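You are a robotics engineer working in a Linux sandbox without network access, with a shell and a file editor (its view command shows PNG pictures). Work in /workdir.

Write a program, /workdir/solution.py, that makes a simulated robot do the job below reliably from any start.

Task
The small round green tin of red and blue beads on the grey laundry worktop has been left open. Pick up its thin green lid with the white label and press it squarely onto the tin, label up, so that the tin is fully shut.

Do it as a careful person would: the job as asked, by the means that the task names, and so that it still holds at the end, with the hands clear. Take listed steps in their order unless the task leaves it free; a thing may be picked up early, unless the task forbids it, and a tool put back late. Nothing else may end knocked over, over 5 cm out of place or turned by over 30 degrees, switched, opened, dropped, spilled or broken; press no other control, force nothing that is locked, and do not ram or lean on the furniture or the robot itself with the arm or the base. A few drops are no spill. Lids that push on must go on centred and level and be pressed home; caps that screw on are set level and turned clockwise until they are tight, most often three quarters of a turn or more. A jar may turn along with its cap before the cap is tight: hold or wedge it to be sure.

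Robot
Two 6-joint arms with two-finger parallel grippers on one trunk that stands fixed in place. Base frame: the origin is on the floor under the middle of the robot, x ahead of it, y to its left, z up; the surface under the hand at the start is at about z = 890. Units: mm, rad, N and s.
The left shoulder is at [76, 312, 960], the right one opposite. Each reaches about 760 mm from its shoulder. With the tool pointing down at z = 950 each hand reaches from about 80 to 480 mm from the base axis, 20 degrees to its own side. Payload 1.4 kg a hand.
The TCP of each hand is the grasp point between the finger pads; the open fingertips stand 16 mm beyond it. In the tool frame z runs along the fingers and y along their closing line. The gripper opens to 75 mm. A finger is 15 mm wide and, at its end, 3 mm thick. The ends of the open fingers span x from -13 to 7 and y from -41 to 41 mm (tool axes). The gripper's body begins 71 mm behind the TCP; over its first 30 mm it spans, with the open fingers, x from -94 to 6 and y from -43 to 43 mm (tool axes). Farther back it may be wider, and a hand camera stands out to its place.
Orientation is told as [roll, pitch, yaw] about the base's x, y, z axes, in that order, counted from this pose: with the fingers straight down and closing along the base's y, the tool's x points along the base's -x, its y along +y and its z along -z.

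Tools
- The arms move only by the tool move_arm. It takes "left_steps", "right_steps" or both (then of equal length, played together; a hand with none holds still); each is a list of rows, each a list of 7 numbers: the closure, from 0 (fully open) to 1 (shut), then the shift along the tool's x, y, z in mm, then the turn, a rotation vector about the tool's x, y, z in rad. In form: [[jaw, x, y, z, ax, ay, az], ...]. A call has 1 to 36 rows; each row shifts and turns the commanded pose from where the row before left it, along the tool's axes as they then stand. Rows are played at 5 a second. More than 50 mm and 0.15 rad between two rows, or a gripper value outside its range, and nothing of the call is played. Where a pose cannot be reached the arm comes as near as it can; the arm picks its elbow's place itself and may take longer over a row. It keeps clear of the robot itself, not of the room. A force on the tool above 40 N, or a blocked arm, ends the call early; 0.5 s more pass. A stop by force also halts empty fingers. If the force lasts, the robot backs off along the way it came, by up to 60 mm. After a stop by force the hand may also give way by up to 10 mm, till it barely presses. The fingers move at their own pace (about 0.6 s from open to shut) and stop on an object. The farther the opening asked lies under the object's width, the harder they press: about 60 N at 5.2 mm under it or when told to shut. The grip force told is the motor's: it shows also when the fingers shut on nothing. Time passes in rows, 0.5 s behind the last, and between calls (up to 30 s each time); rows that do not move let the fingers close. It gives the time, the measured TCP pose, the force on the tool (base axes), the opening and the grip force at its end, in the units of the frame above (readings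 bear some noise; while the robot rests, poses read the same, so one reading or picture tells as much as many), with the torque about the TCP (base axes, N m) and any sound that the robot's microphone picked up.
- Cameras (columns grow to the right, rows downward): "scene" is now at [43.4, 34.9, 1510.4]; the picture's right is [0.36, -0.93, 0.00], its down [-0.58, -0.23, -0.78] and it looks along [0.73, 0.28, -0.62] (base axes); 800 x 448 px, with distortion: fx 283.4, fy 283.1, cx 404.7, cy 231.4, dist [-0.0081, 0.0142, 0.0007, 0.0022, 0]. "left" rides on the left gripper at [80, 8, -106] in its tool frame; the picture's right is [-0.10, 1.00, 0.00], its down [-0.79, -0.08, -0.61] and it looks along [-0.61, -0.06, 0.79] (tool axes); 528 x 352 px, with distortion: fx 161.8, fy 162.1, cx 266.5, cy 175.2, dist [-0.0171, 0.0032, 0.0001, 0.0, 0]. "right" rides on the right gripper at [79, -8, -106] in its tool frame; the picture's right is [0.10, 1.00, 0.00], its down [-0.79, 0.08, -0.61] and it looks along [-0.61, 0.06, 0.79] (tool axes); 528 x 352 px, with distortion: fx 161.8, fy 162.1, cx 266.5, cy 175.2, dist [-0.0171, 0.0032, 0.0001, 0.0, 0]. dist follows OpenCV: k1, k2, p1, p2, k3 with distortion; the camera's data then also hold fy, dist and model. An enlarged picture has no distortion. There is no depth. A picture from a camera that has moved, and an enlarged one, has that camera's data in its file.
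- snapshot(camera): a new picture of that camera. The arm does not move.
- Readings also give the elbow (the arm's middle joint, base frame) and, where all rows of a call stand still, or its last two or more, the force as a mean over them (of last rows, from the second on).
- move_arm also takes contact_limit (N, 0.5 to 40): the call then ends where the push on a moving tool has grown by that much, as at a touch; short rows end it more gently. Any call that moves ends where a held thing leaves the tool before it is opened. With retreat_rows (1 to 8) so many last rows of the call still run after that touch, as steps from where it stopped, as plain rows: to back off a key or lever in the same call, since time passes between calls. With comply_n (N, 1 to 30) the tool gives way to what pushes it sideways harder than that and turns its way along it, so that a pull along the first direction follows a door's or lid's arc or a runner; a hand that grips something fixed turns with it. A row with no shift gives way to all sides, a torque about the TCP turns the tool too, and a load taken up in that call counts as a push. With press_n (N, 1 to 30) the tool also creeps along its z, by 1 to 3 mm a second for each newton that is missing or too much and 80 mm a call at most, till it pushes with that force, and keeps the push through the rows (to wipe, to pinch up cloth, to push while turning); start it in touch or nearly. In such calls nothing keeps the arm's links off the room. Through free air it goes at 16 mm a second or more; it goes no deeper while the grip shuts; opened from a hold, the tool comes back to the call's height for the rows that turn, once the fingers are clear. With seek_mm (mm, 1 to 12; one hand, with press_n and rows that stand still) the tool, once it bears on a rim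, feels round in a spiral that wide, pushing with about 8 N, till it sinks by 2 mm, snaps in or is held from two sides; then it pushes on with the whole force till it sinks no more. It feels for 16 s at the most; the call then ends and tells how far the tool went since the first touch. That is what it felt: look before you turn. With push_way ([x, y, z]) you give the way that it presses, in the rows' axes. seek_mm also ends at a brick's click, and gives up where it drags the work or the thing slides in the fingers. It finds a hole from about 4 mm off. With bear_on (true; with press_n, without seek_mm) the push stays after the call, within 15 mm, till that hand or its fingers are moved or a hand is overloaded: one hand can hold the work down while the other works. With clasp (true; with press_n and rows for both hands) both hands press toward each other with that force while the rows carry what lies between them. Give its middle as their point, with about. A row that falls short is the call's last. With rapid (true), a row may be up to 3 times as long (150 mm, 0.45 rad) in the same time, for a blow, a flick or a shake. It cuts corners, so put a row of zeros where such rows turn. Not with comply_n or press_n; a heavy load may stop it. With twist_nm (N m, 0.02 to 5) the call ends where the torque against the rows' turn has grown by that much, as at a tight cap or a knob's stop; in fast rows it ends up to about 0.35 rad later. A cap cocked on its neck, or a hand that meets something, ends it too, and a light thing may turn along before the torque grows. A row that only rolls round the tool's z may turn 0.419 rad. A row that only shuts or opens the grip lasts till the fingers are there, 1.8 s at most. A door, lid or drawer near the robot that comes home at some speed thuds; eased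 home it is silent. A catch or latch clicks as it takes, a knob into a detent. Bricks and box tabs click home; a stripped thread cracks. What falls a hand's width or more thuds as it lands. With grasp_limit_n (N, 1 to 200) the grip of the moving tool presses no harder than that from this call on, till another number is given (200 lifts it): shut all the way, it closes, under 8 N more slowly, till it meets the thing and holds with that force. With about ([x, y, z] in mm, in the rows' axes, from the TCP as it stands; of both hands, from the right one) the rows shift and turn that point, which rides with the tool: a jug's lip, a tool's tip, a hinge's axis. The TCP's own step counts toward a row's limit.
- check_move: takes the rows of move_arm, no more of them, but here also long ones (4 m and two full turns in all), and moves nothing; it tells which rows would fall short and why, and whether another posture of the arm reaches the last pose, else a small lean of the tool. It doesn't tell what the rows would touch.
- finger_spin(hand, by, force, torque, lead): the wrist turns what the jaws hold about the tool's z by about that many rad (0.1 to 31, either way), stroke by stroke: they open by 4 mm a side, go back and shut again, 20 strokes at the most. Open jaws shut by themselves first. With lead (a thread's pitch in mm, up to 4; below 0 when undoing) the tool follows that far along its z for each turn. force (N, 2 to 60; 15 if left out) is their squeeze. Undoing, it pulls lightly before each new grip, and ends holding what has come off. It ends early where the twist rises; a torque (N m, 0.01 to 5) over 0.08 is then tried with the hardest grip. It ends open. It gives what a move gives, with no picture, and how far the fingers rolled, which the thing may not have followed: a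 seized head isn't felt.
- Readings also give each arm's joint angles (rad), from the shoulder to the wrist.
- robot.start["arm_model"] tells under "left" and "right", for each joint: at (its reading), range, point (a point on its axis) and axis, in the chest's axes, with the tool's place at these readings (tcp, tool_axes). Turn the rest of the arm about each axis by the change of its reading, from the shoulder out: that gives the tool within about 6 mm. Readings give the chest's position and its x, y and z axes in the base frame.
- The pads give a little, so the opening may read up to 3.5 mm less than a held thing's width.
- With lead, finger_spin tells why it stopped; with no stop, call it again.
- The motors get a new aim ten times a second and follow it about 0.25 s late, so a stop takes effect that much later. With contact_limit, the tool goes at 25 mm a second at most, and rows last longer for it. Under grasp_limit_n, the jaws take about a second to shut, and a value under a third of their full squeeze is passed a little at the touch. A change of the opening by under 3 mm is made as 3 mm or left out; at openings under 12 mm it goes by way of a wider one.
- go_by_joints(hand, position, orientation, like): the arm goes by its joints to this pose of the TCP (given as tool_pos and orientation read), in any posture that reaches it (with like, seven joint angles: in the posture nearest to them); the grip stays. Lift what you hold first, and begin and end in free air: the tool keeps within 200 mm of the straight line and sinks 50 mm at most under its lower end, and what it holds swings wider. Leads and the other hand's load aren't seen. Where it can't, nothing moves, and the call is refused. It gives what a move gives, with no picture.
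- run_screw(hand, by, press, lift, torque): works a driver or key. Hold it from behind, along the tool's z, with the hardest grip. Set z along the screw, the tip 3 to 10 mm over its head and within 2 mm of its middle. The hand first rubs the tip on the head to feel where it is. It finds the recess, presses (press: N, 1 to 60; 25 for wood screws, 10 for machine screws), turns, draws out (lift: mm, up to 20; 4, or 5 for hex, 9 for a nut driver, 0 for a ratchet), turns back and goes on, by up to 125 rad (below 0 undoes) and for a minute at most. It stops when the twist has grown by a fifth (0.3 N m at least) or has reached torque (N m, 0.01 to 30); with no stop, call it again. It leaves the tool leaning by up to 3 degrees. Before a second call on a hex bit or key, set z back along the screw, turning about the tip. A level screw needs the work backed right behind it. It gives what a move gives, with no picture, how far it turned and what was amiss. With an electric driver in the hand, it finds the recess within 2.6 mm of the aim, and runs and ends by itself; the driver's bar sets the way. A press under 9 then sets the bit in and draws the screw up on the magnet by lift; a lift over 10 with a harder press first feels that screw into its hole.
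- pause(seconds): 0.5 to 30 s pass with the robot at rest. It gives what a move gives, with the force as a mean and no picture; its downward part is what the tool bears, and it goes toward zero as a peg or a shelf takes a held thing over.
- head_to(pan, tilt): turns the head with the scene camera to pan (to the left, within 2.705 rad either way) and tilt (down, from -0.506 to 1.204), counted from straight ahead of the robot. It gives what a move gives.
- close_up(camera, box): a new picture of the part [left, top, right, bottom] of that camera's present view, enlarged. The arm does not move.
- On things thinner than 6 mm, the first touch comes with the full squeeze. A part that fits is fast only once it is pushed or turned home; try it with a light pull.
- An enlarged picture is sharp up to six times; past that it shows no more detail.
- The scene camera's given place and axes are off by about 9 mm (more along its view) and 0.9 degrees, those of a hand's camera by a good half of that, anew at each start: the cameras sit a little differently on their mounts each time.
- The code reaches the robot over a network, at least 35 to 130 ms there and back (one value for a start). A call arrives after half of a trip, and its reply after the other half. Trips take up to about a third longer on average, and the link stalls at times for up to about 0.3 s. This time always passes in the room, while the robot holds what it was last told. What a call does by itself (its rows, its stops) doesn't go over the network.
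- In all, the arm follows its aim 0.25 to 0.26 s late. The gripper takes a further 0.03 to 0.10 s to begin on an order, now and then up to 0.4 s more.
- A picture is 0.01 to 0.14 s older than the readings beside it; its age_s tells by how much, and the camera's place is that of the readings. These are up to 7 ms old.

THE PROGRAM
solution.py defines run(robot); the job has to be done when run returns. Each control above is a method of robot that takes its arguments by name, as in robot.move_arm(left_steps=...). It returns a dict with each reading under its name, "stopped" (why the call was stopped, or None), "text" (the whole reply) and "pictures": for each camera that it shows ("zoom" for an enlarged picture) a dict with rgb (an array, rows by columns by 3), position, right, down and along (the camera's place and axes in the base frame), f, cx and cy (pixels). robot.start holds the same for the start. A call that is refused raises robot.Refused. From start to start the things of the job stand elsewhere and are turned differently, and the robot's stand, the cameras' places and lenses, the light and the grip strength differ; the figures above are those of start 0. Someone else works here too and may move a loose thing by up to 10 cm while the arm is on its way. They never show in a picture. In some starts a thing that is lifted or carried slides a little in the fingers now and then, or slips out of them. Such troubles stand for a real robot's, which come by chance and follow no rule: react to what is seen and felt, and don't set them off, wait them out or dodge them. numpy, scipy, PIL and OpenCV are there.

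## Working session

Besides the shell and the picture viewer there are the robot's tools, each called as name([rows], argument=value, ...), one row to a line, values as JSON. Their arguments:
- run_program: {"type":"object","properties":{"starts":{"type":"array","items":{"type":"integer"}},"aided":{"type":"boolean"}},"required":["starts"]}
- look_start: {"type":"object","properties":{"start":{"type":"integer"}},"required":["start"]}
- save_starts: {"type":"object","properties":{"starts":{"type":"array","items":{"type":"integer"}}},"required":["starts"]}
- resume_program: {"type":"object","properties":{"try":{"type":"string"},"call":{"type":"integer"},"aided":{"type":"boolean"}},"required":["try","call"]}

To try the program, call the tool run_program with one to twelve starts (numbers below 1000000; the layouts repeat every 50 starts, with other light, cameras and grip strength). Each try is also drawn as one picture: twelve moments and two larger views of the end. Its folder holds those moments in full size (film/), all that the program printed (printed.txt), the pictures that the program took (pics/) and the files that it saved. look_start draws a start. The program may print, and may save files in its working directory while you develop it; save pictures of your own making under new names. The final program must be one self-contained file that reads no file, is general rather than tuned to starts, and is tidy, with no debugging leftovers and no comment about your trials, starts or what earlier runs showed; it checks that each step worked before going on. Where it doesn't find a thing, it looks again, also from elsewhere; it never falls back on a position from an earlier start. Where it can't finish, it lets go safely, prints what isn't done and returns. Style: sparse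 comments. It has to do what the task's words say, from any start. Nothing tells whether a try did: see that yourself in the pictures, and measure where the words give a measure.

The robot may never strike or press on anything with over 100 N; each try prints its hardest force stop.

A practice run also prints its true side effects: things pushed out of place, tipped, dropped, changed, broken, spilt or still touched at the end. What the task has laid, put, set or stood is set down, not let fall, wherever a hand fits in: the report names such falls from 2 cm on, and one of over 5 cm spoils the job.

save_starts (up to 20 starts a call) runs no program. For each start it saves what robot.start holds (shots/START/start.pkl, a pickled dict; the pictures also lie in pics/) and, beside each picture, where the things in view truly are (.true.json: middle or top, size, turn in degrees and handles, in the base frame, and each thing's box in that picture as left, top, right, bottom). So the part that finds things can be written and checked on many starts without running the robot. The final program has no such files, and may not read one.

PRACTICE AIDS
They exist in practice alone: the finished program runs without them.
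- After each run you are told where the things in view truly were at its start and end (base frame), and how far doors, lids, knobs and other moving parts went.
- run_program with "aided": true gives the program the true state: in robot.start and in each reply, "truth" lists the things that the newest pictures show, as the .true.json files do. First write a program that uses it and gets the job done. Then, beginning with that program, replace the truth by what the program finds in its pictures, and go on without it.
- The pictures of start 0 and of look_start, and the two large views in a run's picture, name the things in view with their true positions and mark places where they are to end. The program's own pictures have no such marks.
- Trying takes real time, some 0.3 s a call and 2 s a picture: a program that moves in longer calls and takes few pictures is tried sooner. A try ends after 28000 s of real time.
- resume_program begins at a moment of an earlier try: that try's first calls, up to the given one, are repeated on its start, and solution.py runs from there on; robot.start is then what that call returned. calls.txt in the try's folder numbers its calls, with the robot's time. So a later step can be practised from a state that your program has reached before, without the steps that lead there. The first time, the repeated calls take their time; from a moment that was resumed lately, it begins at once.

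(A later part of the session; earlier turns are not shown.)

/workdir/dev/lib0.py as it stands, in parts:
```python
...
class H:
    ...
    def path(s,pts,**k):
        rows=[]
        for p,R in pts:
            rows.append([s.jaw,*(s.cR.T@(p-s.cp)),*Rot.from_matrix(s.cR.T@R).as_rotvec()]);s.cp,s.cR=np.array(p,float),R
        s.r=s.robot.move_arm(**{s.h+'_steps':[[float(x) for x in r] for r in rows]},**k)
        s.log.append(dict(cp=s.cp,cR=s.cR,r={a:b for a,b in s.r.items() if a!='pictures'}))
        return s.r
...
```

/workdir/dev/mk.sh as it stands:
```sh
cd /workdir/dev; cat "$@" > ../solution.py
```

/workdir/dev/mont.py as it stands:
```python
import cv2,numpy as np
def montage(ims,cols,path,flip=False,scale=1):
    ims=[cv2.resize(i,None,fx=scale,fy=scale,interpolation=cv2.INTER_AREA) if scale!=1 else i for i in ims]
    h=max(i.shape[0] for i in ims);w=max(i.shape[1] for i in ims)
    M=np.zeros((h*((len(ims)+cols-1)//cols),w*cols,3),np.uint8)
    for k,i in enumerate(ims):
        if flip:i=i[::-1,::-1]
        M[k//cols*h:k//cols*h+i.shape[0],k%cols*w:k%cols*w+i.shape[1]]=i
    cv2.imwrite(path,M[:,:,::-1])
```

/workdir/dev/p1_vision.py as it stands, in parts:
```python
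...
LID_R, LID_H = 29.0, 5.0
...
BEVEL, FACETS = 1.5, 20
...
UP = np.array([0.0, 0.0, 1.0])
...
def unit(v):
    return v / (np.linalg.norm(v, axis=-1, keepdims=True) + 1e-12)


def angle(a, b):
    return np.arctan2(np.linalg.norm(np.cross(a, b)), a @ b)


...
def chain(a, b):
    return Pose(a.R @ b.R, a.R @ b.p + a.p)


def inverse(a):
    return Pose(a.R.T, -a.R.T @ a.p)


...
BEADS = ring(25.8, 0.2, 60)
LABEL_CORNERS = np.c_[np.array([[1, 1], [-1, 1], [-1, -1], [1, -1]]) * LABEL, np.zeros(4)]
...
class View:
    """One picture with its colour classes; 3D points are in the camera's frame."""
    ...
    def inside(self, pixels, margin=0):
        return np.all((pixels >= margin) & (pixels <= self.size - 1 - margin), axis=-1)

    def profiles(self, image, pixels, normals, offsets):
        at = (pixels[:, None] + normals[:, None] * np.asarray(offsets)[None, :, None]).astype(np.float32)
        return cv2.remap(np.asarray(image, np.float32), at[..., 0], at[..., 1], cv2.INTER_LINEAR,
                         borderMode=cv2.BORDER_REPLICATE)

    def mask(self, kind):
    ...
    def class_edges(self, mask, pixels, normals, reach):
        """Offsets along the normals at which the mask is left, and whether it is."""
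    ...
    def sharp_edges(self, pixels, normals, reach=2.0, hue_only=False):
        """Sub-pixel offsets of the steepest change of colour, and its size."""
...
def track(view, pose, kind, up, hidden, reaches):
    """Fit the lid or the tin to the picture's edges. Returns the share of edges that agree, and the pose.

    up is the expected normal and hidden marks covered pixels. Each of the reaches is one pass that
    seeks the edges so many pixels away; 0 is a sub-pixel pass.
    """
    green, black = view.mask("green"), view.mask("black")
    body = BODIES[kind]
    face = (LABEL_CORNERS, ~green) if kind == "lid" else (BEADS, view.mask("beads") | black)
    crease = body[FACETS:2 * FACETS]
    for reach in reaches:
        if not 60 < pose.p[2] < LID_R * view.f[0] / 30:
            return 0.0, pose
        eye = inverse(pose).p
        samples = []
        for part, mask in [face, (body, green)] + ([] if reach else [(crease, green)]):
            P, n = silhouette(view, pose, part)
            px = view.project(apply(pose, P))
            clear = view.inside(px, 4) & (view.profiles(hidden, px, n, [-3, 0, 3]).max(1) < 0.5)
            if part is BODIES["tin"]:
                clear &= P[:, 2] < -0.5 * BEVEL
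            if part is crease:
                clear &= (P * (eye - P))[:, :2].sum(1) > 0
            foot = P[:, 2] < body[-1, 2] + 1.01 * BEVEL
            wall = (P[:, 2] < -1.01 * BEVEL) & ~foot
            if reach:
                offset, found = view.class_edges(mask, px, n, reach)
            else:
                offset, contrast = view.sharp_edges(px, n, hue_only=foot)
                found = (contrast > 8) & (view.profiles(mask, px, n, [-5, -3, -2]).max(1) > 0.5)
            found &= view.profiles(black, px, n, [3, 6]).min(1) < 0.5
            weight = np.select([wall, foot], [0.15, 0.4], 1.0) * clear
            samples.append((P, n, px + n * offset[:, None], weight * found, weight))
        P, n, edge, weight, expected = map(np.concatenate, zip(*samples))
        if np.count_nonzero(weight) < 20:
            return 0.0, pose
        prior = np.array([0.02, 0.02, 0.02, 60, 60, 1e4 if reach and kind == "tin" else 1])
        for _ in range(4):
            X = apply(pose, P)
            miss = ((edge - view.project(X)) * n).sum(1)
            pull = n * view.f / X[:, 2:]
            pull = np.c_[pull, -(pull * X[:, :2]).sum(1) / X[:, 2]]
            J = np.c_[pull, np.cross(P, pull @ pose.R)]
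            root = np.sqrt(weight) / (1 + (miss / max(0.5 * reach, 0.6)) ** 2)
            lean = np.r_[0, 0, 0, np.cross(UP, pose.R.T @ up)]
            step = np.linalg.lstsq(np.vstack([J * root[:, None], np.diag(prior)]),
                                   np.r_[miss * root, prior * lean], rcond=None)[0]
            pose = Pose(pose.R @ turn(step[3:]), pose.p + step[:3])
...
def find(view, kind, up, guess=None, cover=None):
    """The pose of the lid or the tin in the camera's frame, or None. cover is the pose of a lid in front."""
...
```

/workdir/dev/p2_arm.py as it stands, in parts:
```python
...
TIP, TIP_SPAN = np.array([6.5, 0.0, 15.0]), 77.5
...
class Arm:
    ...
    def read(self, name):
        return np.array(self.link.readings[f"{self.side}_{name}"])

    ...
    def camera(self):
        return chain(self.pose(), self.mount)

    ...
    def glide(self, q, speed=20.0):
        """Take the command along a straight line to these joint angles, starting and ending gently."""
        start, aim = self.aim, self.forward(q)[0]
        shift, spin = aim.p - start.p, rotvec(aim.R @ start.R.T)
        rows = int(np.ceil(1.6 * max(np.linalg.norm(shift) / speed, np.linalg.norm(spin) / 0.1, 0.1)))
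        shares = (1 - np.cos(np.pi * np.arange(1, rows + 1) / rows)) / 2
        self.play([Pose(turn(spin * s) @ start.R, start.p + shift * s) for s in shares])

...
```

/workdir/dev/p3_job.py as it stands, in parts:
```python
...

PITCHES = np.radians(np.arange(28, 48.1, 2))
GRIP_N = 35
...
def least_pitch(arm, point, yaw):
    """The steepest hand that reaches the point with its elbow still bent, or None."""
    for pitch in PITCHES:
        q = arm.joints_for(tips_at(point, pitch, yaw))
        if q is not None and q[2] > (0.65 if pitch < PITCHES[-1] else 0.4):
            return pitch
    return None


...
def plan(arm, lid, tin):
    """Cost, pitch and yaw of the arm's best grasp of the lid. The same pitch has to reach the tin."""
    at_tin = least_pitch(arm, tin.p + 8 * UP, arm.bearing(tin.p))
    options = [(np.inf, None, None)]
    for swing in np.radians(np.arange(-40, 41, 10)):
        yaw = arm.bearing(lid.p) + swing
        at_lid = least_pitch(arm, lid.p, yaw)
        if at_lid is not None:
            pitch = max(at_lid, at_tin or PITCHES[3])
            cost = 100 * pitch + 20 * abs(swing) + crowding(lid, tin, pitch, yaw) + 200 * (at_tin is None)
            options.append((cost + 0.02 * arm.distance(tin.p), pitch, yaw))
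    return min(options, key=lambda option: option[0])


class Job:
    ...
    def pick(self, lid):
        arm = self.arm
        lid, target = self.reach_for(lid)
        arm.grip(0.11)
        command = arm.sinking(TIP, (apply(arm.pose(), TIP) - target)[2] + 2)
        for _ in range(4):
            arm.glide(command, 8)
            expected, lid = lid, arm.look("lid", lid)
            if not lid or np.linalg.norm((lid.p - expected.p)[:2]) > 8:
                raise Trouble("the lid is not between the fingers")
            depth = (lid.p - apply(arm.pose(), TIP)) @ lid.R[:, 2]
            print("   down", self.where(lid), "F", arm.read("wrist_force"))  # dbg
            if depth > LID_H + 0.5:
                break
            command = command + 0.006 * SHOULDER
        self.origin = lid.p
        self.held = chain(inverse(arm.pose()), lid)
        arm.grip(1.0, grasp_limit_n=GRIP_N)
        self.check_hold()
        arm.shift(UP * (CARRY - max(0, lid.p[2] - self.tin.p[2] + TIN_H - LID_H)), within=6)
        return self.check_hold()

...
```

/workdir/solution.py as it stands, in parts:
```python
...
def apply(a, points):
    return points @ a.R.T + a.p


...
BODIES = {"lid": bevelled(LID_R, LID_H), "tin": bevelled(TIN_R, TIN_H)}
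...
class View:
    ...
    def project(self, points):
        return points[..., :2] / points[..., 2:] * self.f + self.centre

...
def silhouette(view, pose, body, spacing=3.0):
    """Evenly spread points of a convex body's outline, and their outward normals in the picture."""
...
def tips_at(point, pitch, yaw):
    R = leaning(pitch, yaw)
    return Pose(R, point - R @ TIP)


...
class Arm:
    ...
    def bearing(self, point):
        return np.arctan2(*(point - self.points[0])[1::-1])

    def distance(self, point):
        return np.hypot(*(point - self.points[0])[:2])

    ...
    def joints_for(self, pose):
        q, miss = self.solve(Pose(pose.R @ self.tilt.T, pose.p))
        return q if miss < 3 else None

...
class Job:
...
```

```bash
cd /workdir/dev; cat > lib.py <<'EOF'
import sys,glob,pickle,json
from mont import *
sys.path.insert(0,'/workdir')
import solution as S
from solution import *
class Rb: pass
def jobfor(s):
    r=Rb();r.start=pickle.load(open(f'/workdir/shots/{s}/start.pkl','rb'));return Job(r)
def truth(s):
    t={x['name']:x for x in json.load(open(f'/workdir/shots/{s}/pics/000_scene.true.json'))['things']}
    return t
def loadpic(path):
    d=json.load(open(path[:-4]+'.json'));d['rgb']=cv2.imread(path)[:,:,::-1].copy();return d
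def overlay(v,items):
    im=np.clip(v.rgb,0,255).astype('uint8').copy()
    for kind,pose in items:
        if pose is None: continue
        for b in ([S.LABEL_CORNERS,S.BODIES['lid']] if kind=='lid' else [S.BEADS,S.BODIES['tin']]):
            P,n=S.silhouette(v,pose,b,6)
            for x,y in np.round(v.project(S.apply(pose,P))).astype(int):
                if 0<=x<im.shape[1] and 0<=y<im.shape[0]: im[y,x]=(255,255,0)
    return im
EOF
cat > an13.py <<'EOF'
from lib import *
for s in range(30):
    j=jobfor(s);t=truth(s)
    lid=np.array(t['notions tin lid']['centre']);tin=np.array(t['small notions tin']['centre'])
    out=[]
    for arm in j.arms:
        row=[]
        for e in (0.65,0.5,0.35):
            best=None
            for p in np.arange(20,60,1.):
                ok=True
                for pt in (lid+[0,0,3],tin+[0,0,17]):
                    q=arm.joints_for(tips_at(pt,np.radians(p),arm.bearing(pt)))
                    ok&= q is not None and q[2]>e
                if ok: best=p;break
            row.append(best)
        out.append(f"{arm.side} dl {arm.distance(lid):.0f} dt {arm.distance(tin):.0f} {row}")
    print(s,lid[:2],tin[:2],out, j.arms[0].points[0].round(), j.arms[1].points[0].round())
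print(j.link.robot.start['arm_model']['left']['range'])
EOF
python an13.py
```

```text
0 [470.  70.] [566.  90.] ['left dl 470 dt 548 [np.float64(27.0), np.float64(25.0), np.float64(24.0)]', 'right dl 552 dt 639 [np.float64(45.0), np.float64(44.0), np.float64(43.0)]'] [ 60. 300. 919.] [  60. -300.  919.]
1 [470.  70.] [479. -98.] ['left dl 470 dt 578 [np.float64(33.0), np.float64(31.0), np.float64(30.0)]', 'right dl 552 dt 465 [np.float64(26.0), np.float64(24.0), np.float64(23.0)]'] [ 60. 300. 919.] [  60. -300.  919.]
2 [520.  70.] [575. -15.] ['left dl 514 dt 604 [np.float64(38.0), np.float64(36.0), np.float64(36.0)]', 'right dl 590 dt 589 [np.float64(35.0), np.float64(33.0), np.float64(33.0)]'] [ 60. 300. 919.] [  60. -300.  919.]
3 [470.  70.] [454. -51.] ['left dl 470 dt 528 [np.float64(22.0), np.float64(21.0), np.float64(20.0)]', 'right dl 552 dt 466 [np.float64(26.0), np.float64(24.0), np.float64(23.0)]'] [ 60. 300. 919.] [  60. -300.  919.]
4 [470.  70.] [628.   6.] ['left dl 470 dt 640 [np.float64(45.0), np.float64(44.0), np.float64(43.0)]', 'right dl 552 dt 645 [np.float64(47.0), np.float64(45.0), np.float64(44.0)]'] [ 60. 300. 919.] [  60. -300.  919.]
5 [470.  70.] [616. -20.] ['left dl 470 dt 642 [np.float64(46.0), np.float64(44.0), np.float64(44.0)]', 'right dl 552 dt 623 [np.float64(42.0), np.float64(40.0), np.float64(40.0)]'] [ 60. 300. 919.] [  60. -300.  919.]
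6 [520.  20.] [649.  17.] ['left dl 538 dt 653 [np.float64(48.0), np.float64(47.0), np.float64(46.0)]', 'right dl 560 dt 669 [np.float64(52.0), np.float64(50.0), np.float64(49.0)]'] [ 60. 300. 919.] [  60. -300.  919.]
7 [470.  20.] [ 596. -185.] ['left dl 496 dt 723 [None, None, None]', 'right dl 520 dt 548 [np.float64(27.0), np.float64(25.0), np.float64(24.0)]'] [ 60. 300. 919.] [  60. -300.  919.]
8 [520.  70.] [604.  41.] ['left dl 514 dt 603 [np.float64(38.0), np.float64(36.0), np.float64(35.0)]', 'right dl 591 dt 642 [np.float64(46.0), np.float64(45.0), np.float64(44.0)]'] [ 60. 300. 919.] [  60. -300.  919.]
9 [470.  70.] [515.   1.] ['left dl 470 dt 544 [np.float64(26.0), np.float64(24.0), np.float64(24.0)]', 'right dl 552 dt 545 [np.float64(26.0), np.float64(25.0), np.float64(24.0)]'] [ 60. 300. 919.] [  60. -300.  919.]
10 [470.  20.] [ 562. -101.] ['left dl 497 dt 643 [np.float64(46.0), np.float64(45.0), np.float64(44.0)]', 'right dl 520 dt 540 [np.float64(25.0), np.float64(24.0), np.float64(23.0)]'] [ 60. 300. 919.] [  60. -300.  919.]
11 [470.  70.] [626.  26.] ['left dl 470 dt 629 [np.float64(43.0), np.float64(42.0), np.float64(41.0)]', 'right dl 552 dt 653 [np.float64(48.0), np.float64(47.0), np.float64(46.0)]'] [ 60. 300. 919.] [  60. -300.  919.]
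12 [620.  20.] [535. -66.] ['left dl 626 dt 600 [np.float64(41.0), np.float64(40.0), np.float64(39.0)]', 'right dl 645 dt 529 [np.float64(45.0), np.float64(44.0), np.float64(43.0)]'] [ 60. 300. 919.] [  60. -300.  919.]
13 [570. -30.] [641. -37.] ['left dl 607 dt 672 [np.float64(52.0), np.float64(51.0), np.float64(50.0)]', 'right dl 577 dt 638 [np.float64(45.0), np.float64(44.0), np.float64(43.0)]'] [ 60. 300. 919.] [  60. -300.  919.]
14 [470.  70.] [ 411. -103.] ['left dl 470 dt 534 [np.float64(24.0), np.float64(22.0), np.float64(22.0)]', 'right dl 552 dt 403 [np.float64(26.0), np.float64(24.0), np.float64(23.0)]'] [ 60. 300. 919.] [  60. -300.  919.]
15 [520.  70.] [ 478. -112.] ['left dl 514 dt 587 [np.float64(35.0), np.float64(33.0), np.float64(32.0)]', 'right dl 590 dt 458 [np.float64(34.0), np.float64(32.0), np.float64(31.0)]'] [ 60. 300. 919.] [  60. -300.  919.]
16 [520.  70.] [601. -95.] ['left dl 514 dt 670 [np.float64(52.0), np.float64(51.0), np.float64(50.0)]', 'right dl 590 dt 579 [np.float64(34.0), np.float64(32.0), np.float64(31.0)]'] [ 60. 300. 919.] [  60. -300.  919.]
17 [520.  70.] [479. -84.] ['left dl 514 dt 568 [np.float64(31.0), np.float64(29.0), np.float64(29.0)]', 'right dl 590 dt 471 [np.float64(33.0), np.float64(32.0), np.float64(31.0)]'] [ 60. 300. 919.] [  60. -300.  919.]
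18 [470. -30.] [ 656. -198.] ['left dl 526 dt 777 [None, None, None]', 'right dl 491 dt 605 [np.float64(38.0), np.float64(37.0), np.float64(36.0)]'] [ 60. 300. 919.] [  60. -300.  919.]
19 [620. 120.] [656. -87.] ['left dl 588 dt 711 [None, None, np.float64(59.0)]', 'right dl 700 dt 633 [np.float64(58.0), np.float64(56.0), np.float64(55.0)]'] [ 60. 300. 919.] [  60. -300.  919.]
20 [470.  20.] [ 535. -110.] ['left dl 496 dt 627 [np.float64(43.0), np.float64(41.0), np.float64(41.0)]', 'right dl 520 dt 512 [np.float64(20.0), np.float64(20.0), np.float64(20.0)]'] [ 60. 300. 919.] [  60. -300.  919.]
21 [470.  70.] [ 615. -122.] ['left dl 470 dt 697 [np.float64(58.0), np.float64(57.0), np.float64(56.0)]', 'right dl 552 dt 583 [np.float64(34.0), np.float64(32.0), np.float64(31.0)]'] [ 60. 300. 919.] [  60. -300.  919.]
22 [520.  70.] [ 626. -121.] ['left dl 514 dt 706 [None, np.float64(59.0), np.float64(58.0)]', 'right dl 590 dt 594 [np.float64(36.0), np.float64(34.0), np.float64(34.0)]'] [ 60. 300. 919.] [  60. -300.  919.]
23 [470.  70.] [639. -90.] ['left dl 470 dt 698 [np.float64(59.0), np.float64(57.0), np.float64(56.0)]', 'right dl 552 dt 616 [np.float64(40.0), np.float64(39.0), np.float64(38.0)]'] [ 60. 300. 919.] [  60. -300.  919.]
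24 [570.  70.] [513. -56.] ['left dl 560 dt 576 [np.float64(32.0), np.float64(31.0), np.float64(30.0)]', 'right dl 630 dt 514 [np.float64(42.0), np.float64(40.0), np.float64(40.0)]'] [ 60. 300. 919.] [  60. -300.  919.]
25 [470.  20.] [369. -78.] ['left dl 496 dt 488 [np.float64(20.0), np.float64(20.0), np.float64(20.0)]', 'right dl 520 dt 380 [np.float64(20.0), np.float64(20.0), np.float64(20.0)]'] [ 60. 300. 919.] [  60. -300.  919.]
26 [470.  70.] [629. -74.] ['left dl 470 dt 681 [np.float64(55.0), np.float64(53.0), np.float64(52.0)]', 'right dl 552 dt 612 [np.float64(40.0), np.float64(38.0), np.float64(37.0)]'] [ 60. 300. 919.] [  60. -300.  919.]
27 [470.  20.] [ 462. -140.] ['left dl 496 dt 596 [np.float64(36.0), np.float64(35.0), np.float64(34.0)]', 'right dl 520 dt 433 [np.float64(20.0), np.float64(20.0), np.float64(20.0)]'] [ 60. 300. 919.] [  60. -300.  919.]
28 [470.  70.] [ 526. -122.] ['left dl 470 dt 629 [np.float64(43.0), np.float64(42.0), np.float64(41.0)]', 'right dl 552 dt 499 [np.float64(26.0), np.float64(24.0), np.float64(23.0)]'] [ 60. 300. 919.] [  60. -300.  919.]
29 [470.  70.] [ 607. -133.] ['left dl 470 dt 698 [np.float64(59.0), np.float64(57.0), np.float64(56.0)]', 'right dl 552 dt 572 [np.float64(31.0), np.float64(30.0), np.float64(29.0)]'] [ 60. 300. 919.] [  60. -300.  919.]
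[[-2.58309, 3.01942], [-1.53589, 2.05949], [0.0, 0.0], [0.03491, 3.05433], [-1.53589, 1.53589], [0.03491, 3.10669], [-2.05949, 2.05949]]
```

```bash
cd /workdir/dev; ls ../runs/016_start4/pics | head -60 | tr '\n' ' '; head -50 ../runs/016_start4/calls.txt | cut -c1-150
```

```text
000_left.json 000_left.png 000_right.json 000_right.png 000_scene.json 000_scene.png 002_scene.json 002_scene.png 003_zoom.json 003_zoom.png 004_zoom.json 004_zoom.png 008_zoom.json 008_zoom.png 011_zoom.json 011_zoom.png 012_right.json 012_right.png 013_zoom.json 013_zoom.png 014_right.json 014_right.png 015_zoom.json 015_zoom.png 019_zoom.json 019_zoom.png 022_zoom.json 022_zoom.png 026_zoom.json 026_zoom.png 028_zoom.json 028_zoom.png 031_zoom.json 031_zoom.png 034_zoom.json 034_zoom.png 036_zoom.json 036_zoom.png 038_zoom.json 038_zoom.png 040_zoom.json 040_zoom.png 054_scene.json 054_scene.png 055_zoom.json 055_zoom.png 056_zoom.json 056_zoom.png 061_right.json 061_right.png 062_zoom.json 062_zoom.png 063_right.json 063_right.png 064_zoom.json 064_zoom.png 067_right.json 067_right.png 068_zoom.json 068_zoom.png 1 1.5 s head_to
2 1.6 s snapshot
3 1.9 s close_up
4 2.3 s close_up
5 6.8 s move_arm
6 7.8 s pause
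7 7.9 s close_up
8 9.1 s move_arm
9 10.1 s pause
10 10.1 s close_up
11 10.4 s snapshot
12 10.5 s close_up
13 10.7 s snapshot
14 10.8 s close_up
15 14.1 s move_arm
16 15.2 s pause
17 15.2 s close_up
18 16.8 s move_arm
19 17.8 s pause
20 17.9 s close_up
21 18.8 s move_arm
22 19.8 s pause
23 19.9 s close_up
24 20.8 s move_arm
25 20.8 s close_up
26 22.1 s move_arm
27 23.9 s move_arm
28 24.0 s close_up
29 24.9 s move_arm
30 24.9 s close_up
31 25.9 s move_arm
32 25.9 s close_up
33 26.8 s move_arm
34 26.8 s close_up
35 28.2 s move_arm
36 28.2 s close_up
37 29.3 s move_arm
38 30.9 s move_arm
39 31.9 s pause
40 33.6 s move_arm
41 34.6 s pause
42 35.7 s pause
43 36.4 s move_arm
44 40.8 s move_arm
45 41.9 s pause
46 42.9 s head_to
47 43.0 s snapshot
48 43.2 s close_up
49 43.5 s close_up
50 48.1 s move_arm
```

```bash
cd /workdir/dev; cat mont.py; cat > an14.py <<'EOF'
from lib import *
ims=[]
for n in ('026','028','036'):
    v=View(loadpic(f'../runs/016_start4/pics/{n}_zoom.png'))
    up=v.camera.R.T@UP
    p=find(v,'lid',up); print(n,p and p.p,find.share)
    ims+= [overlay(v,[('lid',p)]), np.dstack([v.mask('black')*255,v.mask('green')*255,v.mask('beads')*255]).astype('uint8')]
montage(ims,2,'../pics/a.png',flip=True,scale=1.3)
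EOF
python an14.py
```

```text
import cv2,numpy as np
def montage(ims,cols,path,flip=False,scale=1):
    ims=[cv2.resize(i,None,fx=scale,fy=scale,interpolation=cv2.INTER_AREA) if scale!=1 else i for i in ims]
    h=max(i.shape[0] for i in ims);w=max(i.shape[1] for i in ims)
    M=np.zeros((h*((len(ims)+cols-1)//cols),w*cols,3),np.uint8)
    for k,i in enumerate(ims):
        if flip:i=i[::-1,::-1]
        M[k//cols*h:k//cols*h+i.shape[0],k%cols*w:k%cols*w+i.shape[1]]=i
    cv2.imwrite(path,M[:,:,::-1])
026 [ -2.1622227  -23.8099542  127.21276551] 0.8284722222222222
028 [ -4.0055747  -20.75352911 129.74527614] 0.7472502026166493
036 None 0
```

View /workdir/pics/a.png

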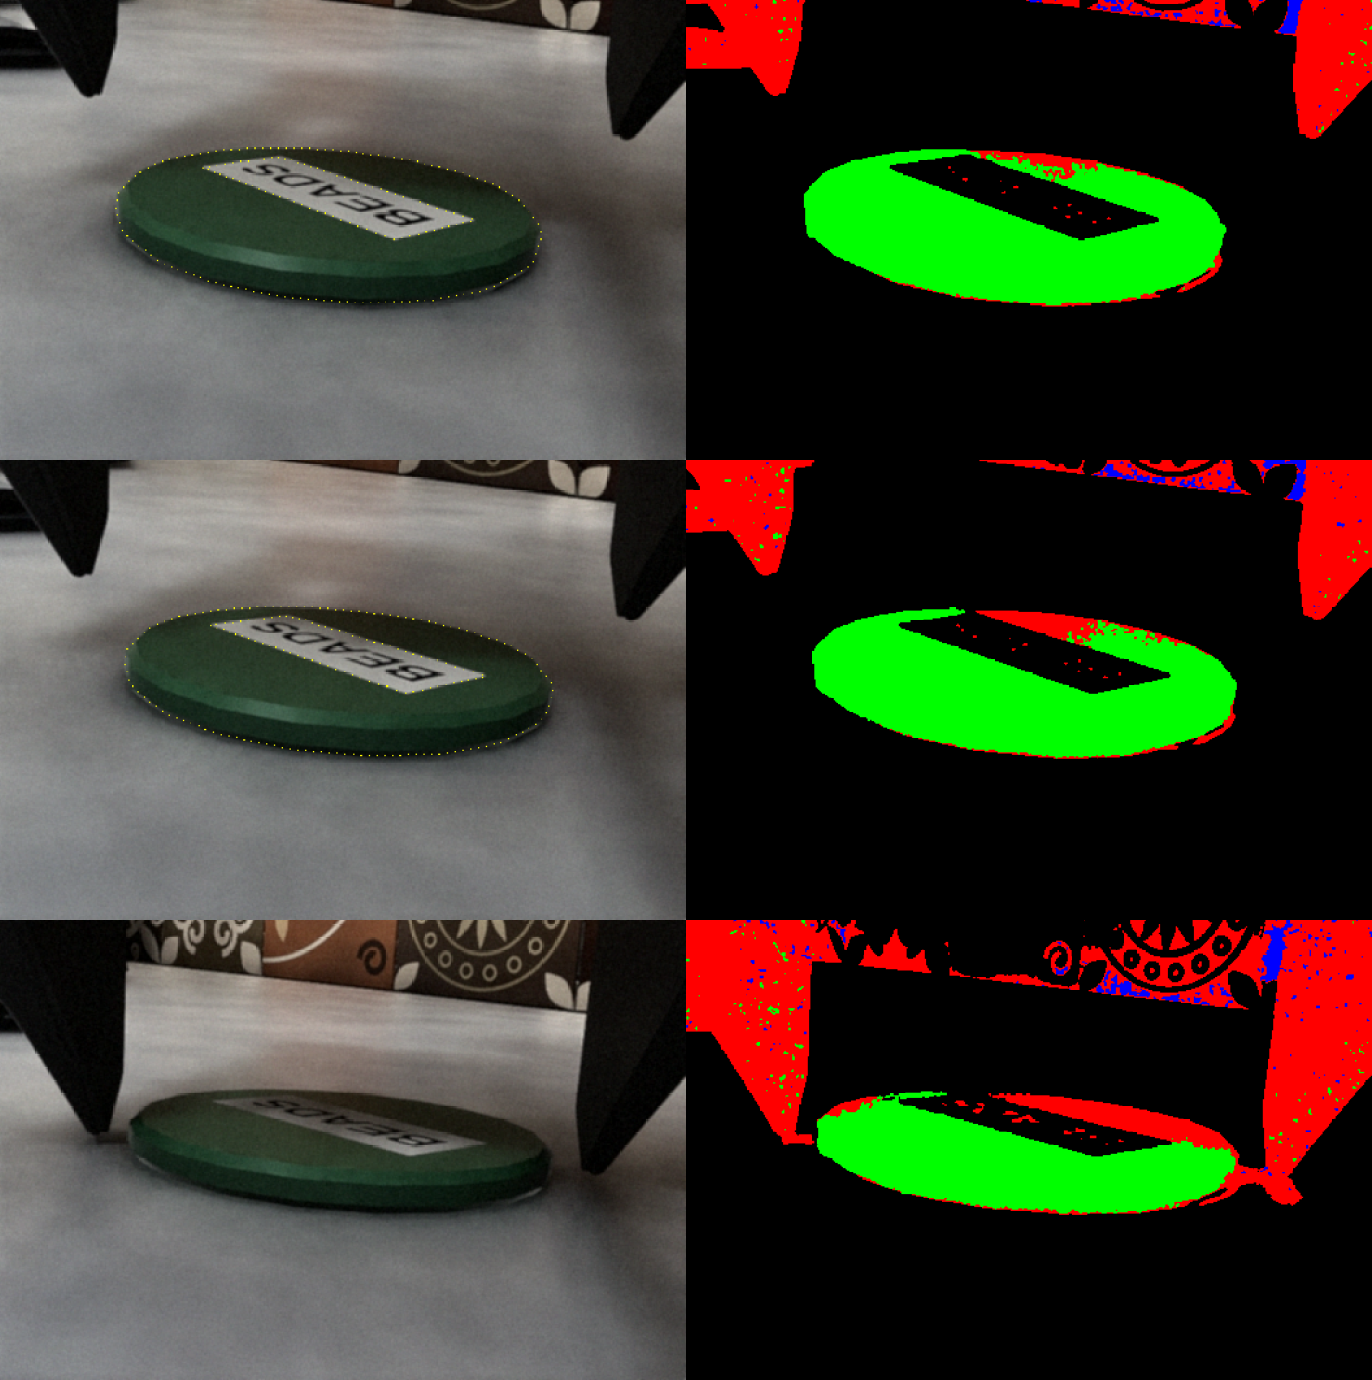

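```bash
cd /workdir/dev; cp p1_vision.py old/p1_v16.py; cp p3_job.py old/p3_v16.py; cp p2_arm.py old/p2_v16.py; python - <<'EOF'
s=open('p1_vision.py').read()
old=s[s.index("    green, black = view.mask(\"green\"), view.mask(\"black\")\n    body = BODIES[kind]"):s.index("        P, n, edge, weight, expected = map")]
new='''    green, black = view.mask("green"), view.mask("black")
    body = BODIES[kind]
    # Seen at a low angle, the far half of the lid mirrors the room and loses its colour.
    parts = [(LABEL_CORNERS, ~green & ~black, "all"), (body, green | black, "far")] if kind == "lid" else \\
        [(BEADS, view.mask("beads") | black, "all")]
    parts += [(body, green, "near"), (body[FACETS:2 * FACETS], green, "crease")]
    for reach in reaches:
        if not 60 < pose.p[2] < LID_R * view.f[0] / 30:
            return 0.0, pose
        eye = inverse(pose).p
        samples = []
        for part, mask, which in parts[:-1] if reach else parts:
            P, n = silhouette(view, pose, part)
            px = view.project(apply(pose, P))
            facing = unit(P[:, :2]) @ unit(eye[:2]) - np.hypot(*P.T[:2]) / np.hypot(*eye[:2])
            clear = {"all": True, "far": facing < -0.3, "near": facing >= -0.3, "crease": facing > 0}[which]
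            clear &= view.inside(px, 4) & (view.profiles(hidden, px, n, [-3, 0, 3]).max(1) < 0.5)
            foot = P[:, 2] < body[-1, 2] + 1.01 * BEVEL
            wall = (P[:, 2] < -1.01 * BEVEL) & ~foot
            if reach:
                offset, found = view.class_edges(mask, px, n, reach)
            else:
                offset, contrast = view.sharp_edges(px, n, hue_only=foot)
                found = (contrast > 8) & (view.profiles(mask, px, n, [-5, -3, -2]).max(1) > 0.5)
            backed = view.profiles(black, px, n, [3, 6]).min(1) > 0.5
            weight = np.select([wall, foot], [0.15, 0.4], 1.0) * clear
            samples.append((P, n, px + n * offset[:, None], weight * (found & ~backed), weight * (1 - 0.6 * backed)))
'''
s=s.replace(old,new)
open('p1_vision.py','w').write(s)
EOF
sh mk.sh old/p1_v16.py p2_arm.py p3_job.py; cp ../solution.py sol16.py; sh mk.sh p1_vision.py p2_arm.py p3_job.py
cat > an15.py <<'EOF'
from lib import *
import sol16 as O
run=sys.argv[1];fs=sorted(glob.glob(f'../runs/{run}/pics/*_zoom.png'))[:int(sys.argv[2])]
last=None
for f in fs:
    pic=loadpic(f);v=View(pic);vo=O.View(pic)
    if v.size[0]>600: continue
    up=v.camera.R.T@UP
    g=last and chain(inverse(v.camera),last)
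    out=[]
    for kind in ('lid','tin'):
      res=[]
      for M,vv in ((O,vo),(S,v)):
        p=M.find(vv,kind,up,g if kind=='lid' else None, lidp if kind=='tin' else None)
        res.append((p,M.find.share))
      if kind=='lid':
        lidp=p
        if p: last=chain(v.camera,p)
      d=(res[0][0] and res[1][0]) and (np.round(res[1][0].p-res[0][0].p,1),np.degrees(angle(res[1][0].R[:,2],res[0][0].R[:,2])).round(1))
      out.append(f"{kind} {res[0][1]:.2f} {res[1][1]:.2f} {d}")
    print(f[-12:-9],out)
EOF
python an15.py 016_start4 16; python an15.py 016_start3 30
```

```text
008 ['lid 0.85 0.85 (array([ 0.,  0., -0.]), np.float64(0.0))', 'tin 0.00 0.00 None']
011 ['lid 0.90 0.90 (array([ 0., -0.,  0.]), np.float64(0.0))', 'tin 0.00 0.00 None']
013 ['lid 0.91 0.91 (array([-0., -0.,  0.]), np.float64(0.0))', 'tin 0.00 0.00 None']
015 ['lid 0.00 0.00 None', 'tin 0.67 0.79 (array([-0.3,  0. ,  0.5]), np.float64(0.1))']
019 ['lid 0.94 0.94 (array([-0.,  0.,  0.]), np.float64(0.0))', 'tin 0.00 0.00 None']
022 ['lid 0.79 0.87 (array([ 0.,  0., -0.]), np.float64(0.0))', 'tin 0.00 0.00 None']
026 ['lid 0.83 0.89 (array([-0.,  0., -0.]), np.float64(0.0))', 'tin 0.00 0.00 None']
028 ['lid 0.75 0.86 (array([ 0., -0., -0.]), np.float64(0.0))', 'tin 0.00 0.00 None']
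031 ['lid 0.54 0.75 (array([-0. , -0. , -0.1]), np.float64(0.1))', 'tin 0.00 0.00 None']
034 ['lid 0.54 0.75 (array([-0. , -0. , -0.1]), np.float64(0.1))', 'tin 0.00 0.00 None']
036 ['lid 0.53 0.74 (array([-0., -0., -0.]), np.float64(0.1))', 'tin 0.00 0.00 None']
038 ['lid 0.54 0.74 (array([ 0., -0.,  0.]), np.float64(0.1))', 'tin 0.00 0.00 None']
040 ['lid 0.32 0.62 None', 'tin 0.00 0.00 None']
008 ['lid 0.84 0.84 (array([-0.,  0., -0.]), np.float64(0.0))', 'tin 0.71 0.86 (array([-0. ,  0. , -0.1]), np.float64(0.1))']
011 ['lid 0.89 0.89 (array([ 0., -0.,  0.]), np.float64(0.0))', 'tin 0.00 0.85 None']
013 ['lid 0.92 0.92 (array([ 0., -0.,  0.]), np.float64(0.0))', 'tin 0.00 0.00 None']
015 ['lid 0.72 0.72 (array([-0., -0.,  0.]), np.float64(0.0))', 'tin 0.80 0.92 (array([-0.2, -0.2,  0.4]), np.float64(0.2))']
020 ['lid 0.89 0.89 (array([-0.,  0., -0.]), np.float64(0.0))', 'tin 0.00 0.00 None']
023 ['lid 0.88 0.88 (array([ 0., -0.,  0.]), np.float64(0.0))', 'tin 0.00 0.00 None']
026 ['lid 0.89 0.89 (array([-0., -0.,  0.]), np.float64(0.0))', 'tin 0.00 0.00 None']
029 ['lid 0.91 0.91 (array([-0., -0.,  0.]), np.float64(0.0))', 'tin 0.00 0.00 None']
031 ['lid 0.87 0.89 (array([ 0., -0.,  0.]), np.float64(0.0))', 'tin 0.00 0.00 None']
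035 ['lid 0.88 0.91 (array([-0.,  0., -0.]), np.float64(0.0))', 'tin 0.00 0.00 None']
038 ['lid 0.87 0.91 (array([-0.,  0., -0.]), np.float64(0.0))', 'tin 0.88 0.93 (array([ 0., -0.,  0.]), np.float64(0.0))']
043 ['lid 0.86 0.90 (array([ 0., -0.,  0.]), np.float64(0.0))', 'tin 0.78 0.77 (array([-0. , -0.1,  0.1]), np.float64(0.2))']
047 ['lid 0.84 0.87 (array([ 0.,  0., -0.]), np.float64(0.0))', 'tin 0.46 0.46 None']
048 ['lid 0.84 0.87 (array([-0., -0.,  0.]), np.float64(0.0))', 'tin 0.55 0.55 (array([0., 0., 0.]), np.float64(0.0))']
066 ['lid 0.87 0.89 (array([-0.,  0., -0.]), np.float64(0.0))', 'tin 0.81 0.82 (array([0., 0., 0.]), np.float64(0.0))']
067 ['lid 0.89 0.90 (array([-0., -0.,  0.]), np.float64(0.0))', 'tin 0.86 0.86 (array([0., 0., 0.]), np.float64(0.0))']
```

```bash
cd /workdir/dev; python - <<'EOF'
s=open('p3_job.py').read()
s=s.replace("PITCHES = np.radians(np.arange(28, 48.1, 2))","PITCHES = np.radians(np.arange(28, 51.1))")
s=s.replace("if q is not None and q[2] > (0.65 if pitch < PITCHES[-1] else 0.4):","if q is not None and q[2] > np.interp(pitch, [0.6, 0.87], [0.7, 0.4]):")
s=s.replace("at_tin or PITCHES[3]","at_tin or PITCHES[6]")
s=s.replace("""        for _ in range(4):
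            arm.glide(command, 8)
            expected""","""        depth = -np.inf
        for _ in range(4):
            arm.glide(command, 8)
            expected""")
s=s.replace("""            depth = (lid.p - apply(arm.pose(), TIP)) @ lid.R[:, 2]
""","""            before, depth = depth, (lid.p - apply(arm.pose(), TIP)) @ lid.R[:, 2]
""")
s=s.replace("if depth > LID_H + 0.5:","if depth > LID_H + 0.5 or LID_H - 1.5 < depth < before + 0.2:")
open('p3_job.py','w').write(s)
EOF
sh mk.sh p1_vision.py p2_arm.py p3_job.py
```

```text
(no output)
```

run_program(starts=[4,6,1,13])

```text
start 4: the program ran to its end; ended at 398 s after 414 calls; force stops 0; side effects: none; picture: runs/017_start4/film.png
truly, at the start (base frame, mm): small notions tin middle [628.0, 6.0, 899.0], turned 97.0 degrees; thimble middle [517.0, -200.0, 900.0], turned 90.0 degrees; sock middle [547.0, 395.0, 895.0], its own corners (two of the hem, then the upper outer ends) [[699.0, 513.0, 899.0], [497.0, 470.0, 892.0], [432.0, 232.0, 893.0], [511.0, 218.0, 894.0]], the middle of its top edge [576.0, 438.0, 892.0], 100% lying open; laundry capsule middle [795.0, -183.0, 898.0], turned 151.0 degrees; laundry capsule middle [793.0, -122.0, 899.0], turned 131.0 degrees; washing machine program dial middle [296.0, -95.0, 776.0], turned to -0.0 degrees (shut 0.0, open 315.0); notions tin lid middle [470.0, 70.0, 892.0], turned 90.0 degrees; laundry capsule middle [800.0, -57.0, 898.0], turned 111.0 degrees; laundry capsule middle [793.0, 0.0, 899.0], turned 90.0 degrees
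truly, at the end (base frame, mm): small notions tin middle [628.0, 6.0, 899.0], turned 97.0 degrees; thimble middle [517.0, -200.0, 900.0], turned 90.0 degrees; washing machine start button middle [304.0, -355.0, 760.0], slid to -0.0 (shut 0.0, open 2.0); washing machine power button middle [304.0, -250.0, 760.0], slid to -0.0 (shut 0.0, open 2.0); sock middle [547.0, 395.0, 895.0], its own corners (two of the hem, then the upper outer ends) [[699.0, 513.0, 899.0], [497.0, 470.0, 892.0], [432.0, 232.0, 893.0], [511.0, 218.0, 894.0]], the middle of its top edge [576.0, 438.0, 892.0], 100% lying open; washing machine program dial middle [296.0, -95.0, 776.0], turned to -0.0 degrees (shut 0.0, open 315.0)
truly, parts that move: washing machine program dial turns from 0 (shut) to 315 (open) degrees: -0 at the start, -0 to -0 on the way, -0 at the end; washing machine power button slides from 0 (shut) to 2 (open) mm: -0 at the start, -0 to -0 on the way, -0 at the end; washing machine start button slides from 0 (shut) to 2 (open) mm: -0 at the start, -0 to -0 on the way, -0 at the end; washing machine soap drawer slides from 0 (shut) to 200 (open) mm: 0 at the start, 0 to 0 on the way, 0 at the end; washer water valve turns from 0 (shut) to 90 (open) degrees: 0 at the start, 0 to 0 on the way, 0 at the end
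8 tilt 1.5
   down tip-lid [ 3.2  0.2 -5. ] n [ 0.1 -0. ] z 898.0 sh 0.83 w 65.4 0.2 F [-2.4 -1.6  1.6]
   down tip-lid [ 3.2  0.2 -5. ] n [ 0.1 -0. ] z 897.9 sh 0.82 w 65.4 0.0 F [-2.4 -1.5  2.3]
   hold tip-lid [ 3.1  0.  -4.9] n [ 0.1 -0. ] z 897.7 sh 0.79 w 57.6 34.7
   hold tip-lid [ 2.9  0.1 -5. ] n [1.1 0.1] z 929.8 sh 0.73 w 57.6 35.0
Starting over: this grasp of the right hand doesn't reach the tin.
  set down at [475.  73. 898.]
Not done: the lid could not be pressed home on the tin.
_____________________________________________________________________________________________________________________________________________________________________________________________________________________________________________________________________________________________________________________________________________________________________________________________________________________________________________________________________________________________________________________________________________________________________________________________________________________________________________________________________________________________________________________________________________________________________________________________________________________________________________________________________________________________________________________________________________________________________________________________________________________________________________________________________________________________________________________________________________________________________________________________________________________________________________________________________________________________________________________________________________________________________________________________________________________________________________________________________________________________________________________________________________________________________________________________________________________________________________________________________________________________________________________________________________________________________________________________________________________________________________________________________________________________________________________________________________________________________________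___________________________________________________________________________________________________

start 6: the program ran to its end; ended at 361 s after 355 calls; force stops 0; side effects: none; picture: runs/017_start6/film.png
truly, at the start (base frame, mm): small notions tin middle [649.0, 17.0, 899.0], turned 102.0 degrees; washing machine power button middle [354.0, -300.0, 760.0], slid to -0.0 (shut 0.0, open 2.0); washing machine start button middle [354.0, -405.0, 760.0], slid to -0.0 (shut 0.0, open 2.0); washing machine program dial middle [346.0, -145.0, 776.0], turned to -0.0 degrees (shut 0.0, open 315.0); thimble middle [567.0, -250.0, 900.0], turned 90.0 degrees; sock middle [597.0, 345.0, 895.0], its own corners (two of the hem, then the upper outer ends) [[749.0, 463.0, 899.0], [547.0, 420.0, 892.0], [482.0, 182.0, 893.0], [561.0, 168.0, 894.0]], the middle of its top edge [626.0, 388.0, 892.0], 100% lying open; washing machine soap drawer middle [437.0, 36.0, 770.0], slid to 0.0 (shut 0.0, open 200.0); notions tin lid middle [520.0, 20.0, 892.0], turned 90.0 degrees; right laundry door middle [377.0, 425.0, 476.0], turned to 0.0 degrees (shut 0.0, open 90.0)
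truly, at the end (base frame, mm): small notions tin middle [649.0, 17.0, 899.0], turned 102.0 degrees; washing machine power button middle [354.0, -300.0, 760.0], slid to -0.0 (shut 0.0, open 2.0); washing machine start button middle [354.0, -405.0, 760.0], slid to -0.0 (shut 0.0, open 2.0); washing machine program dial middle [346.0, -145.0, 776.0], turned to -0.0 degrees (shut 0.0, open 315.0); thimble middle [567.0, -250.0, 900.0], turned 90.0 degrees; sock middle [597.0, 345.0, 895.0], its own corners (two of the hem, then the upper outer ends) [[749.0, 463.0, 899.0], [547.0, 420.0, 892.0], [482.0, 182.0, 893.0], [561.0, 168.0, 894.0]], the middle of its top edge [626.0, 388.0, 892.0], 100% lying open; notions tin lid middle [511.0, 14.0, 892.0], turned 96.0 degrees; washing machine soap drawer middle [437.0, 36.0, 770.0], slid to 0.0 (shut 0.0, open 200.0)
truly, parts that move: washing machine power button slides from 0 (shut) to 2 (open) mm: -0 at the start, -0 to -0 on the way, -0 at the end; washing machine start button slides from 0 (shut) to 2 (open) mm: -0 at the start, -0 to -0 on the way, -0 at the end; washing machine program dial turns from 0 (shut) to 315 (open) degrees: -0 at the start, -0 to -0 on the way, -0 at the end; washing machine soap drawer slides from 0 (shut) to 200 (open) mm: 0 at the start, 0 to 0 on the way, 0 at the end; right laundry door turns from 0 (shut) to 90 (open) degrees: 0 at the start, 0 to 0 on the way, 0 at the end; washer water valve turns from 0 (shut) to 90 (open) degrees: 0 at the start, 0 to 0 on the way, 0 at the end
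.4 0.9 tilt 5.0
   down tip-lid [ 2.6 -1.  -5.3] n [-0.1  0. ] z 906.7 sh 0.86 w 65.5 0.1 F [-0.8 -0.5  2.3]
   down tip-lid [ 2.6 -1.  -5.3] n [0. 0.] z 906.2 sh 0.86 w 65.5 0.1 F [-2.4  1.9  3. ]
   hold tip-lid [ 2.6 -0.1 -5.2] n [-0. -0.] z 906.5 sh 0.81 w 57.5 36.6
   hold tip-lid [ 2.6 -0.1 -5.3] n [ 0.2 -0.1] z 940.2 sh 0.75 w 57.5 35.8
Starting over: this grasp of the left hand doesn't reach the tin.
  set down at [504.  12. 906.]
Not done: the lid could not be pressed home on the tin.
_____________________________________________________________________________________________________________________________________________________________________________________________________________________________________________________________________________________________________________________________________________________________________________________________________________________________________________________________________________________________________________________________________________________________________________________________________________________________________________________________________________________________________________________________________________________________________________________________________________________________________________________________________________________________________________________________________________________________________________________________________________________________________________________________________________________________________________________________________________________________________________________________________________________________________________________________________________________________________________________________________________________________________________________________________________________________________________________________________________________________________________________________________________________________________________________________________________________________________________________________________________________________________________________________________________________________________________________________________________________________________________________________________________________________________________________________________________________________________________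___________________________________________________________________________________________________

start 1: the program ran to its end; ended at 72 s after 68 calls; force stops 0; side effects: none; picture: runs/017_start1/film.png
truly, at the start (base frame, mm): small notions tin middle [479.0, -98.0, 899.0], turned -101.0 degrees; thimble middle [517.0, -200.0, 900.0], turned 90.0 degrees; sock middle [547.0, 395.0, 895.0], its own corners (two of the hem, then the upper outer ends) [[699.0, 513.0, 899.0], [497.0, 470.0, 892.0], [432.0, 232.0, 893.0], [511.0, 218.0, 894.0]], the middle of its top edge [576.0, 438.0, 892.0], 100% lying open; washing machine power button middle [304.0, -250.0, 760.0], slid to -0.0 (shut 0.0, open 2.0); washing machine start button middle [304.0, -355.0, 760.0], slid to -0.0 (shut 0.0, open 2.0); laundry capsule middle [795.0, -183.0, 898.0], turned 151.0 degrees; laundry capsule middle [793.0, -122.0, 899.0], turned 131.0 degrees; washing machine program dial middle [296.0, -95.0, 776.0], turned to -0.0 degrees (shut 0.0, open 315.0); notions tin lid middle [470.0, 70.0, 892.0], turned 90.0 degrees; laundry capsule middle [800.0, -57.0, 898.0], turned 111.0 degrees; laundry capsule middle [793.0, 0.0, 899.0], turned 90.0 degrees
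truly, at the end (base frame, mm): small notions tin middle [479.0, -99.0, 899.0], turned -101.0 degrees; thimble middle [517.0, -200.0, 900.0], turned 90.0 degrees; notions tin lid middle [479.0, -99.0, 911.0], turned 79.0 degrees; washing machine start button middle [304.0, -355.0, 760.0], slid to -0.0 (shut 0.0, open 2.0); washing machine power button middle [304.0, -250.0, 760.0], slid to -0.0 (shut 0.0, open 2.0); sock middle [547.0, 395.0, 895.0], its own corners (two of the hem, then the upper outer ends) [[699.0, 513.0, 899.0], [497.0, 470.0, 892.0], [432.0, 232.0, 893.0], [511.0, 218.0, 894.0]], the middle of its top edge [576.0, 438.0, 892.0], 100% lying open; washing machine program dial middle [296.0, -95.0, 776.0], turned to -0.0 degrees (shut 0.0, open 315.0)
truly, parts that move: washing machine power button slides from 0 (shut) to 2 (open) mm: -0 at the start, -0 to -0 on the way, -0 at the end; washing machine start button slides from 0 (shut) to 2 (open) mm: -0 at the start, -0 to -0 on the way, -0 at the end; washing machine program dial turns from 0 (shut) to 315 (open) degrees: -0 at the start, -0 to -0 on the way, -0 at the end; washing machine soap drawer slides from 0 (shut) to 200 (open) mm: 0 at the start, 0 to 0 on the way, 0 at the end; washer water valve turns from 0 (shut) to 90 (open) degrees: 0 at the start, 0 to 0 on the way, 0 at the end
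 899.9 sh 0.88 w 57.3 34.7
   hold tip-lid [-2.9  0.1 -6.4] n [0.5 0.2] z 935.4 sh 0.89 w 57.3 34.0
   align [ 6.7 -3.8] h 15.8 n [ 0.8 -0.3] 0.9 tilt 0.2
   align [-0.1  0.5] h 14.7 n [-0.5 -0.1] 0.94 tilt 0.4
   hold tip-lid [-3.   0.1 -6.5] n [ 1.  -0.1] z 916.6 sh 0.87 w 57.3 34.7
   seated? along 1.7 side 0.1 w -0.3 tilt 1.0 0.76
   # 54.8 heard: snap
   pressed 27 [ 1.3  0.5 23.9] snapped True
   seated? along 2.4 side 0.0 w 0.6 tilt 0.1 0.83
The lid has snapped home and the tin is shut.
_____________________________________________________________________________________________________________________________________________________________________________________________________________________________________________________________________________________________________________________________________________________________________________________________________________________________________________________________________________________________________________________________________________________________________________________________________________________________________________________________________________________________________________________________________________________________________________________________________________________________________________________________________________________________________________________________________________________________________________________________________________________________________________________________________________________________________________________________________________________________________________________________________________________________________________________________________________________________________________________________________________________________________________________________________________________________________________________________________________________________________________________________________________________________________________________________________________________________________________________________________________________________________________________________________________________________________________________________________________________________________________________________________________________________________________________________________________________________________________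___________________________________________________________________________________________________

start 13: the program ran to its end; ended at 378 s after 345 calls; force stops 0; side effects: none; picture: runs/017_start13/film.png
truly, at the start (base frame, mm): small notions tin middle [641.0, -37.0, 899.0], turned 71.0 degrees; washing machine power button middle [404.0, -350.0, 760.0], slid to -0.0 (shut 0.0, open 2.0); washing machine program dial middle [396.0, -195.0, 776.0], turned to -0.0 degrees (shut 0.0, open 315.0); washing machine start button middle [404.0, -455.0, 760.0], slid to -0.0 (shut 0.0, open 2.0); thimble middle [617.0, -300.0, 900.0], turned 90.0 degrees; sock middle [647.0, 295.0, 895.0], its own corners (two of the hem, then the upper outer ends) [[799.0, 413.0, 899.0], [597.0, 370.0, 892.0], [532.0, 132.0, 893.0], [611.0, 118.0, 894.0]], the middle of its top edge [676.0, 338.0, 892.0], 100% lying open; washing machine soap drawer middle [487.0, -14.0, 770.0], slid to 0.0 (shut 0.0, open 200.0); notions tin lid middle [570.0, -30.0, 892.0], turned 90.0 degrees; right laundry door middle [427.0, 375.0, 476.0], turned to 0.0 degrees (shut 0.0, open 90.0)
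truly, at the end (base frame, mm): small notions tin middle [641.0, -37.0, 899.0], turned 71.0 degrees; washing machine power button middle [404.0, -350.0, 760.0], slid to -0.0 (shut 0.0, open 2.0); thimble middle [617.0, -300.0, 900.0], turned 90.0 degrees; washing machine program dial middle [396.0, -195.0, 776.0], turned to -0.0 degrees (shut 0.0, open 315.0); washing machine start button middle [404.0, -455.0, 760.0], slid to -0.0 (shut 0.0, open 2.0); sock middle [647.0, 295.0, 895.0], its own corners (two of the hem, then the upper outer ends) [[799.0, 413.0, 899.0], [597.0, 370.0, 892.0], [532.0, 132.0, 893.0], [611.0, 118.0, 894.0]], the middle of its top edge [676.0, 338.0, 892.0], 100% lying open; washing machine soap drawer middle [487.0, -14.0, 770.0], slid to 0.0 (shut 0.0, open 200.0); notions tin lid middle [524.0, -15.0, 892.0], turned 94.0 degrees; right laundry door middle [427.0, 375.0, 476.0], turned to 0.0 degrees (shut 0.0, open 90.0)
truly, parts that move: washing machine power button slides from 0 (shut) to 2 (open) mm: -0 at the start, -0 to -0 on the way, -0 at the end; washing machine program dial turns from 0 (shut) to 315 (open) degrees: -0 at the start, -0 to -0 on the way, -0 at the end; washing machine start button slides from 0 (shut) to 2 (open) mm: -0 at the start, -0 to -0 on the way, -0 at the end; washing machine soap drawer slides from 0 (shut) to 200 (open) mm: 0 at the start, 0 to 0 on the way, 0 at the end; right laundry door turns from 0 (shut) to 90 (open) degrees: 0 at the start, 0 to 0 on the way, 0 at the end; washer water valve turns from 0 (shut) to 90 (open) degrees: 0 at the start, 0 to 0 on the way, 0 at the end
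9 tilt 4.1
   down tip-lid [ 3.5  0.4 -5.1] n [ 0.1 -0.1] z 900.8 sh 0.85 w 65.6 0.0 F [-4.2 -2.6  1.4]
   down tip-lid [ 3.6  0.4 -5.1] n [ 0.1 -0.1] z 900.6 sh 0.85 w 65.6 0.0 F [-2.1 -1.5  2.8]
   hold tip-lid [ 3.6 -0.  -5.3] n [-0.   0.1] z 900.6 sh 0.83 w 58.6 32.7
   hold tip-lid [ 3.5 -0.  -5.3] n [0.4 0.1] z 934.8 sh 0.77 w 58.6 32.3
Starting over: this grasp of the right hand doesn't reach the tin.
  set down at [518. -15. 901.]
Not done: the lid could not be pressed home on the tin.
_____________________________________________________________________________________________________________________________________________________________________________________________________________________________________________________________________________________________________________________________________________________________________________________________________________________________________________________________________________________________________________________________________________________________________________________________________________________________________________________________________________________________________________________________________________________________________________________________________________________________________________________________________________________________________________________________________________________________________________________________________________________________________________________________________________________________________________________________________________________________________________________________________________________________________________________________________________________________________________________________________________________________________________________________________________________________________________________________________________________________________________________________________________________________________________________________________________________________________________________________________________________________________________________________________________________________________________________________________________________________________________________________________________________________________________________________________________________________________________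___________________________________________________________________________________________________
```

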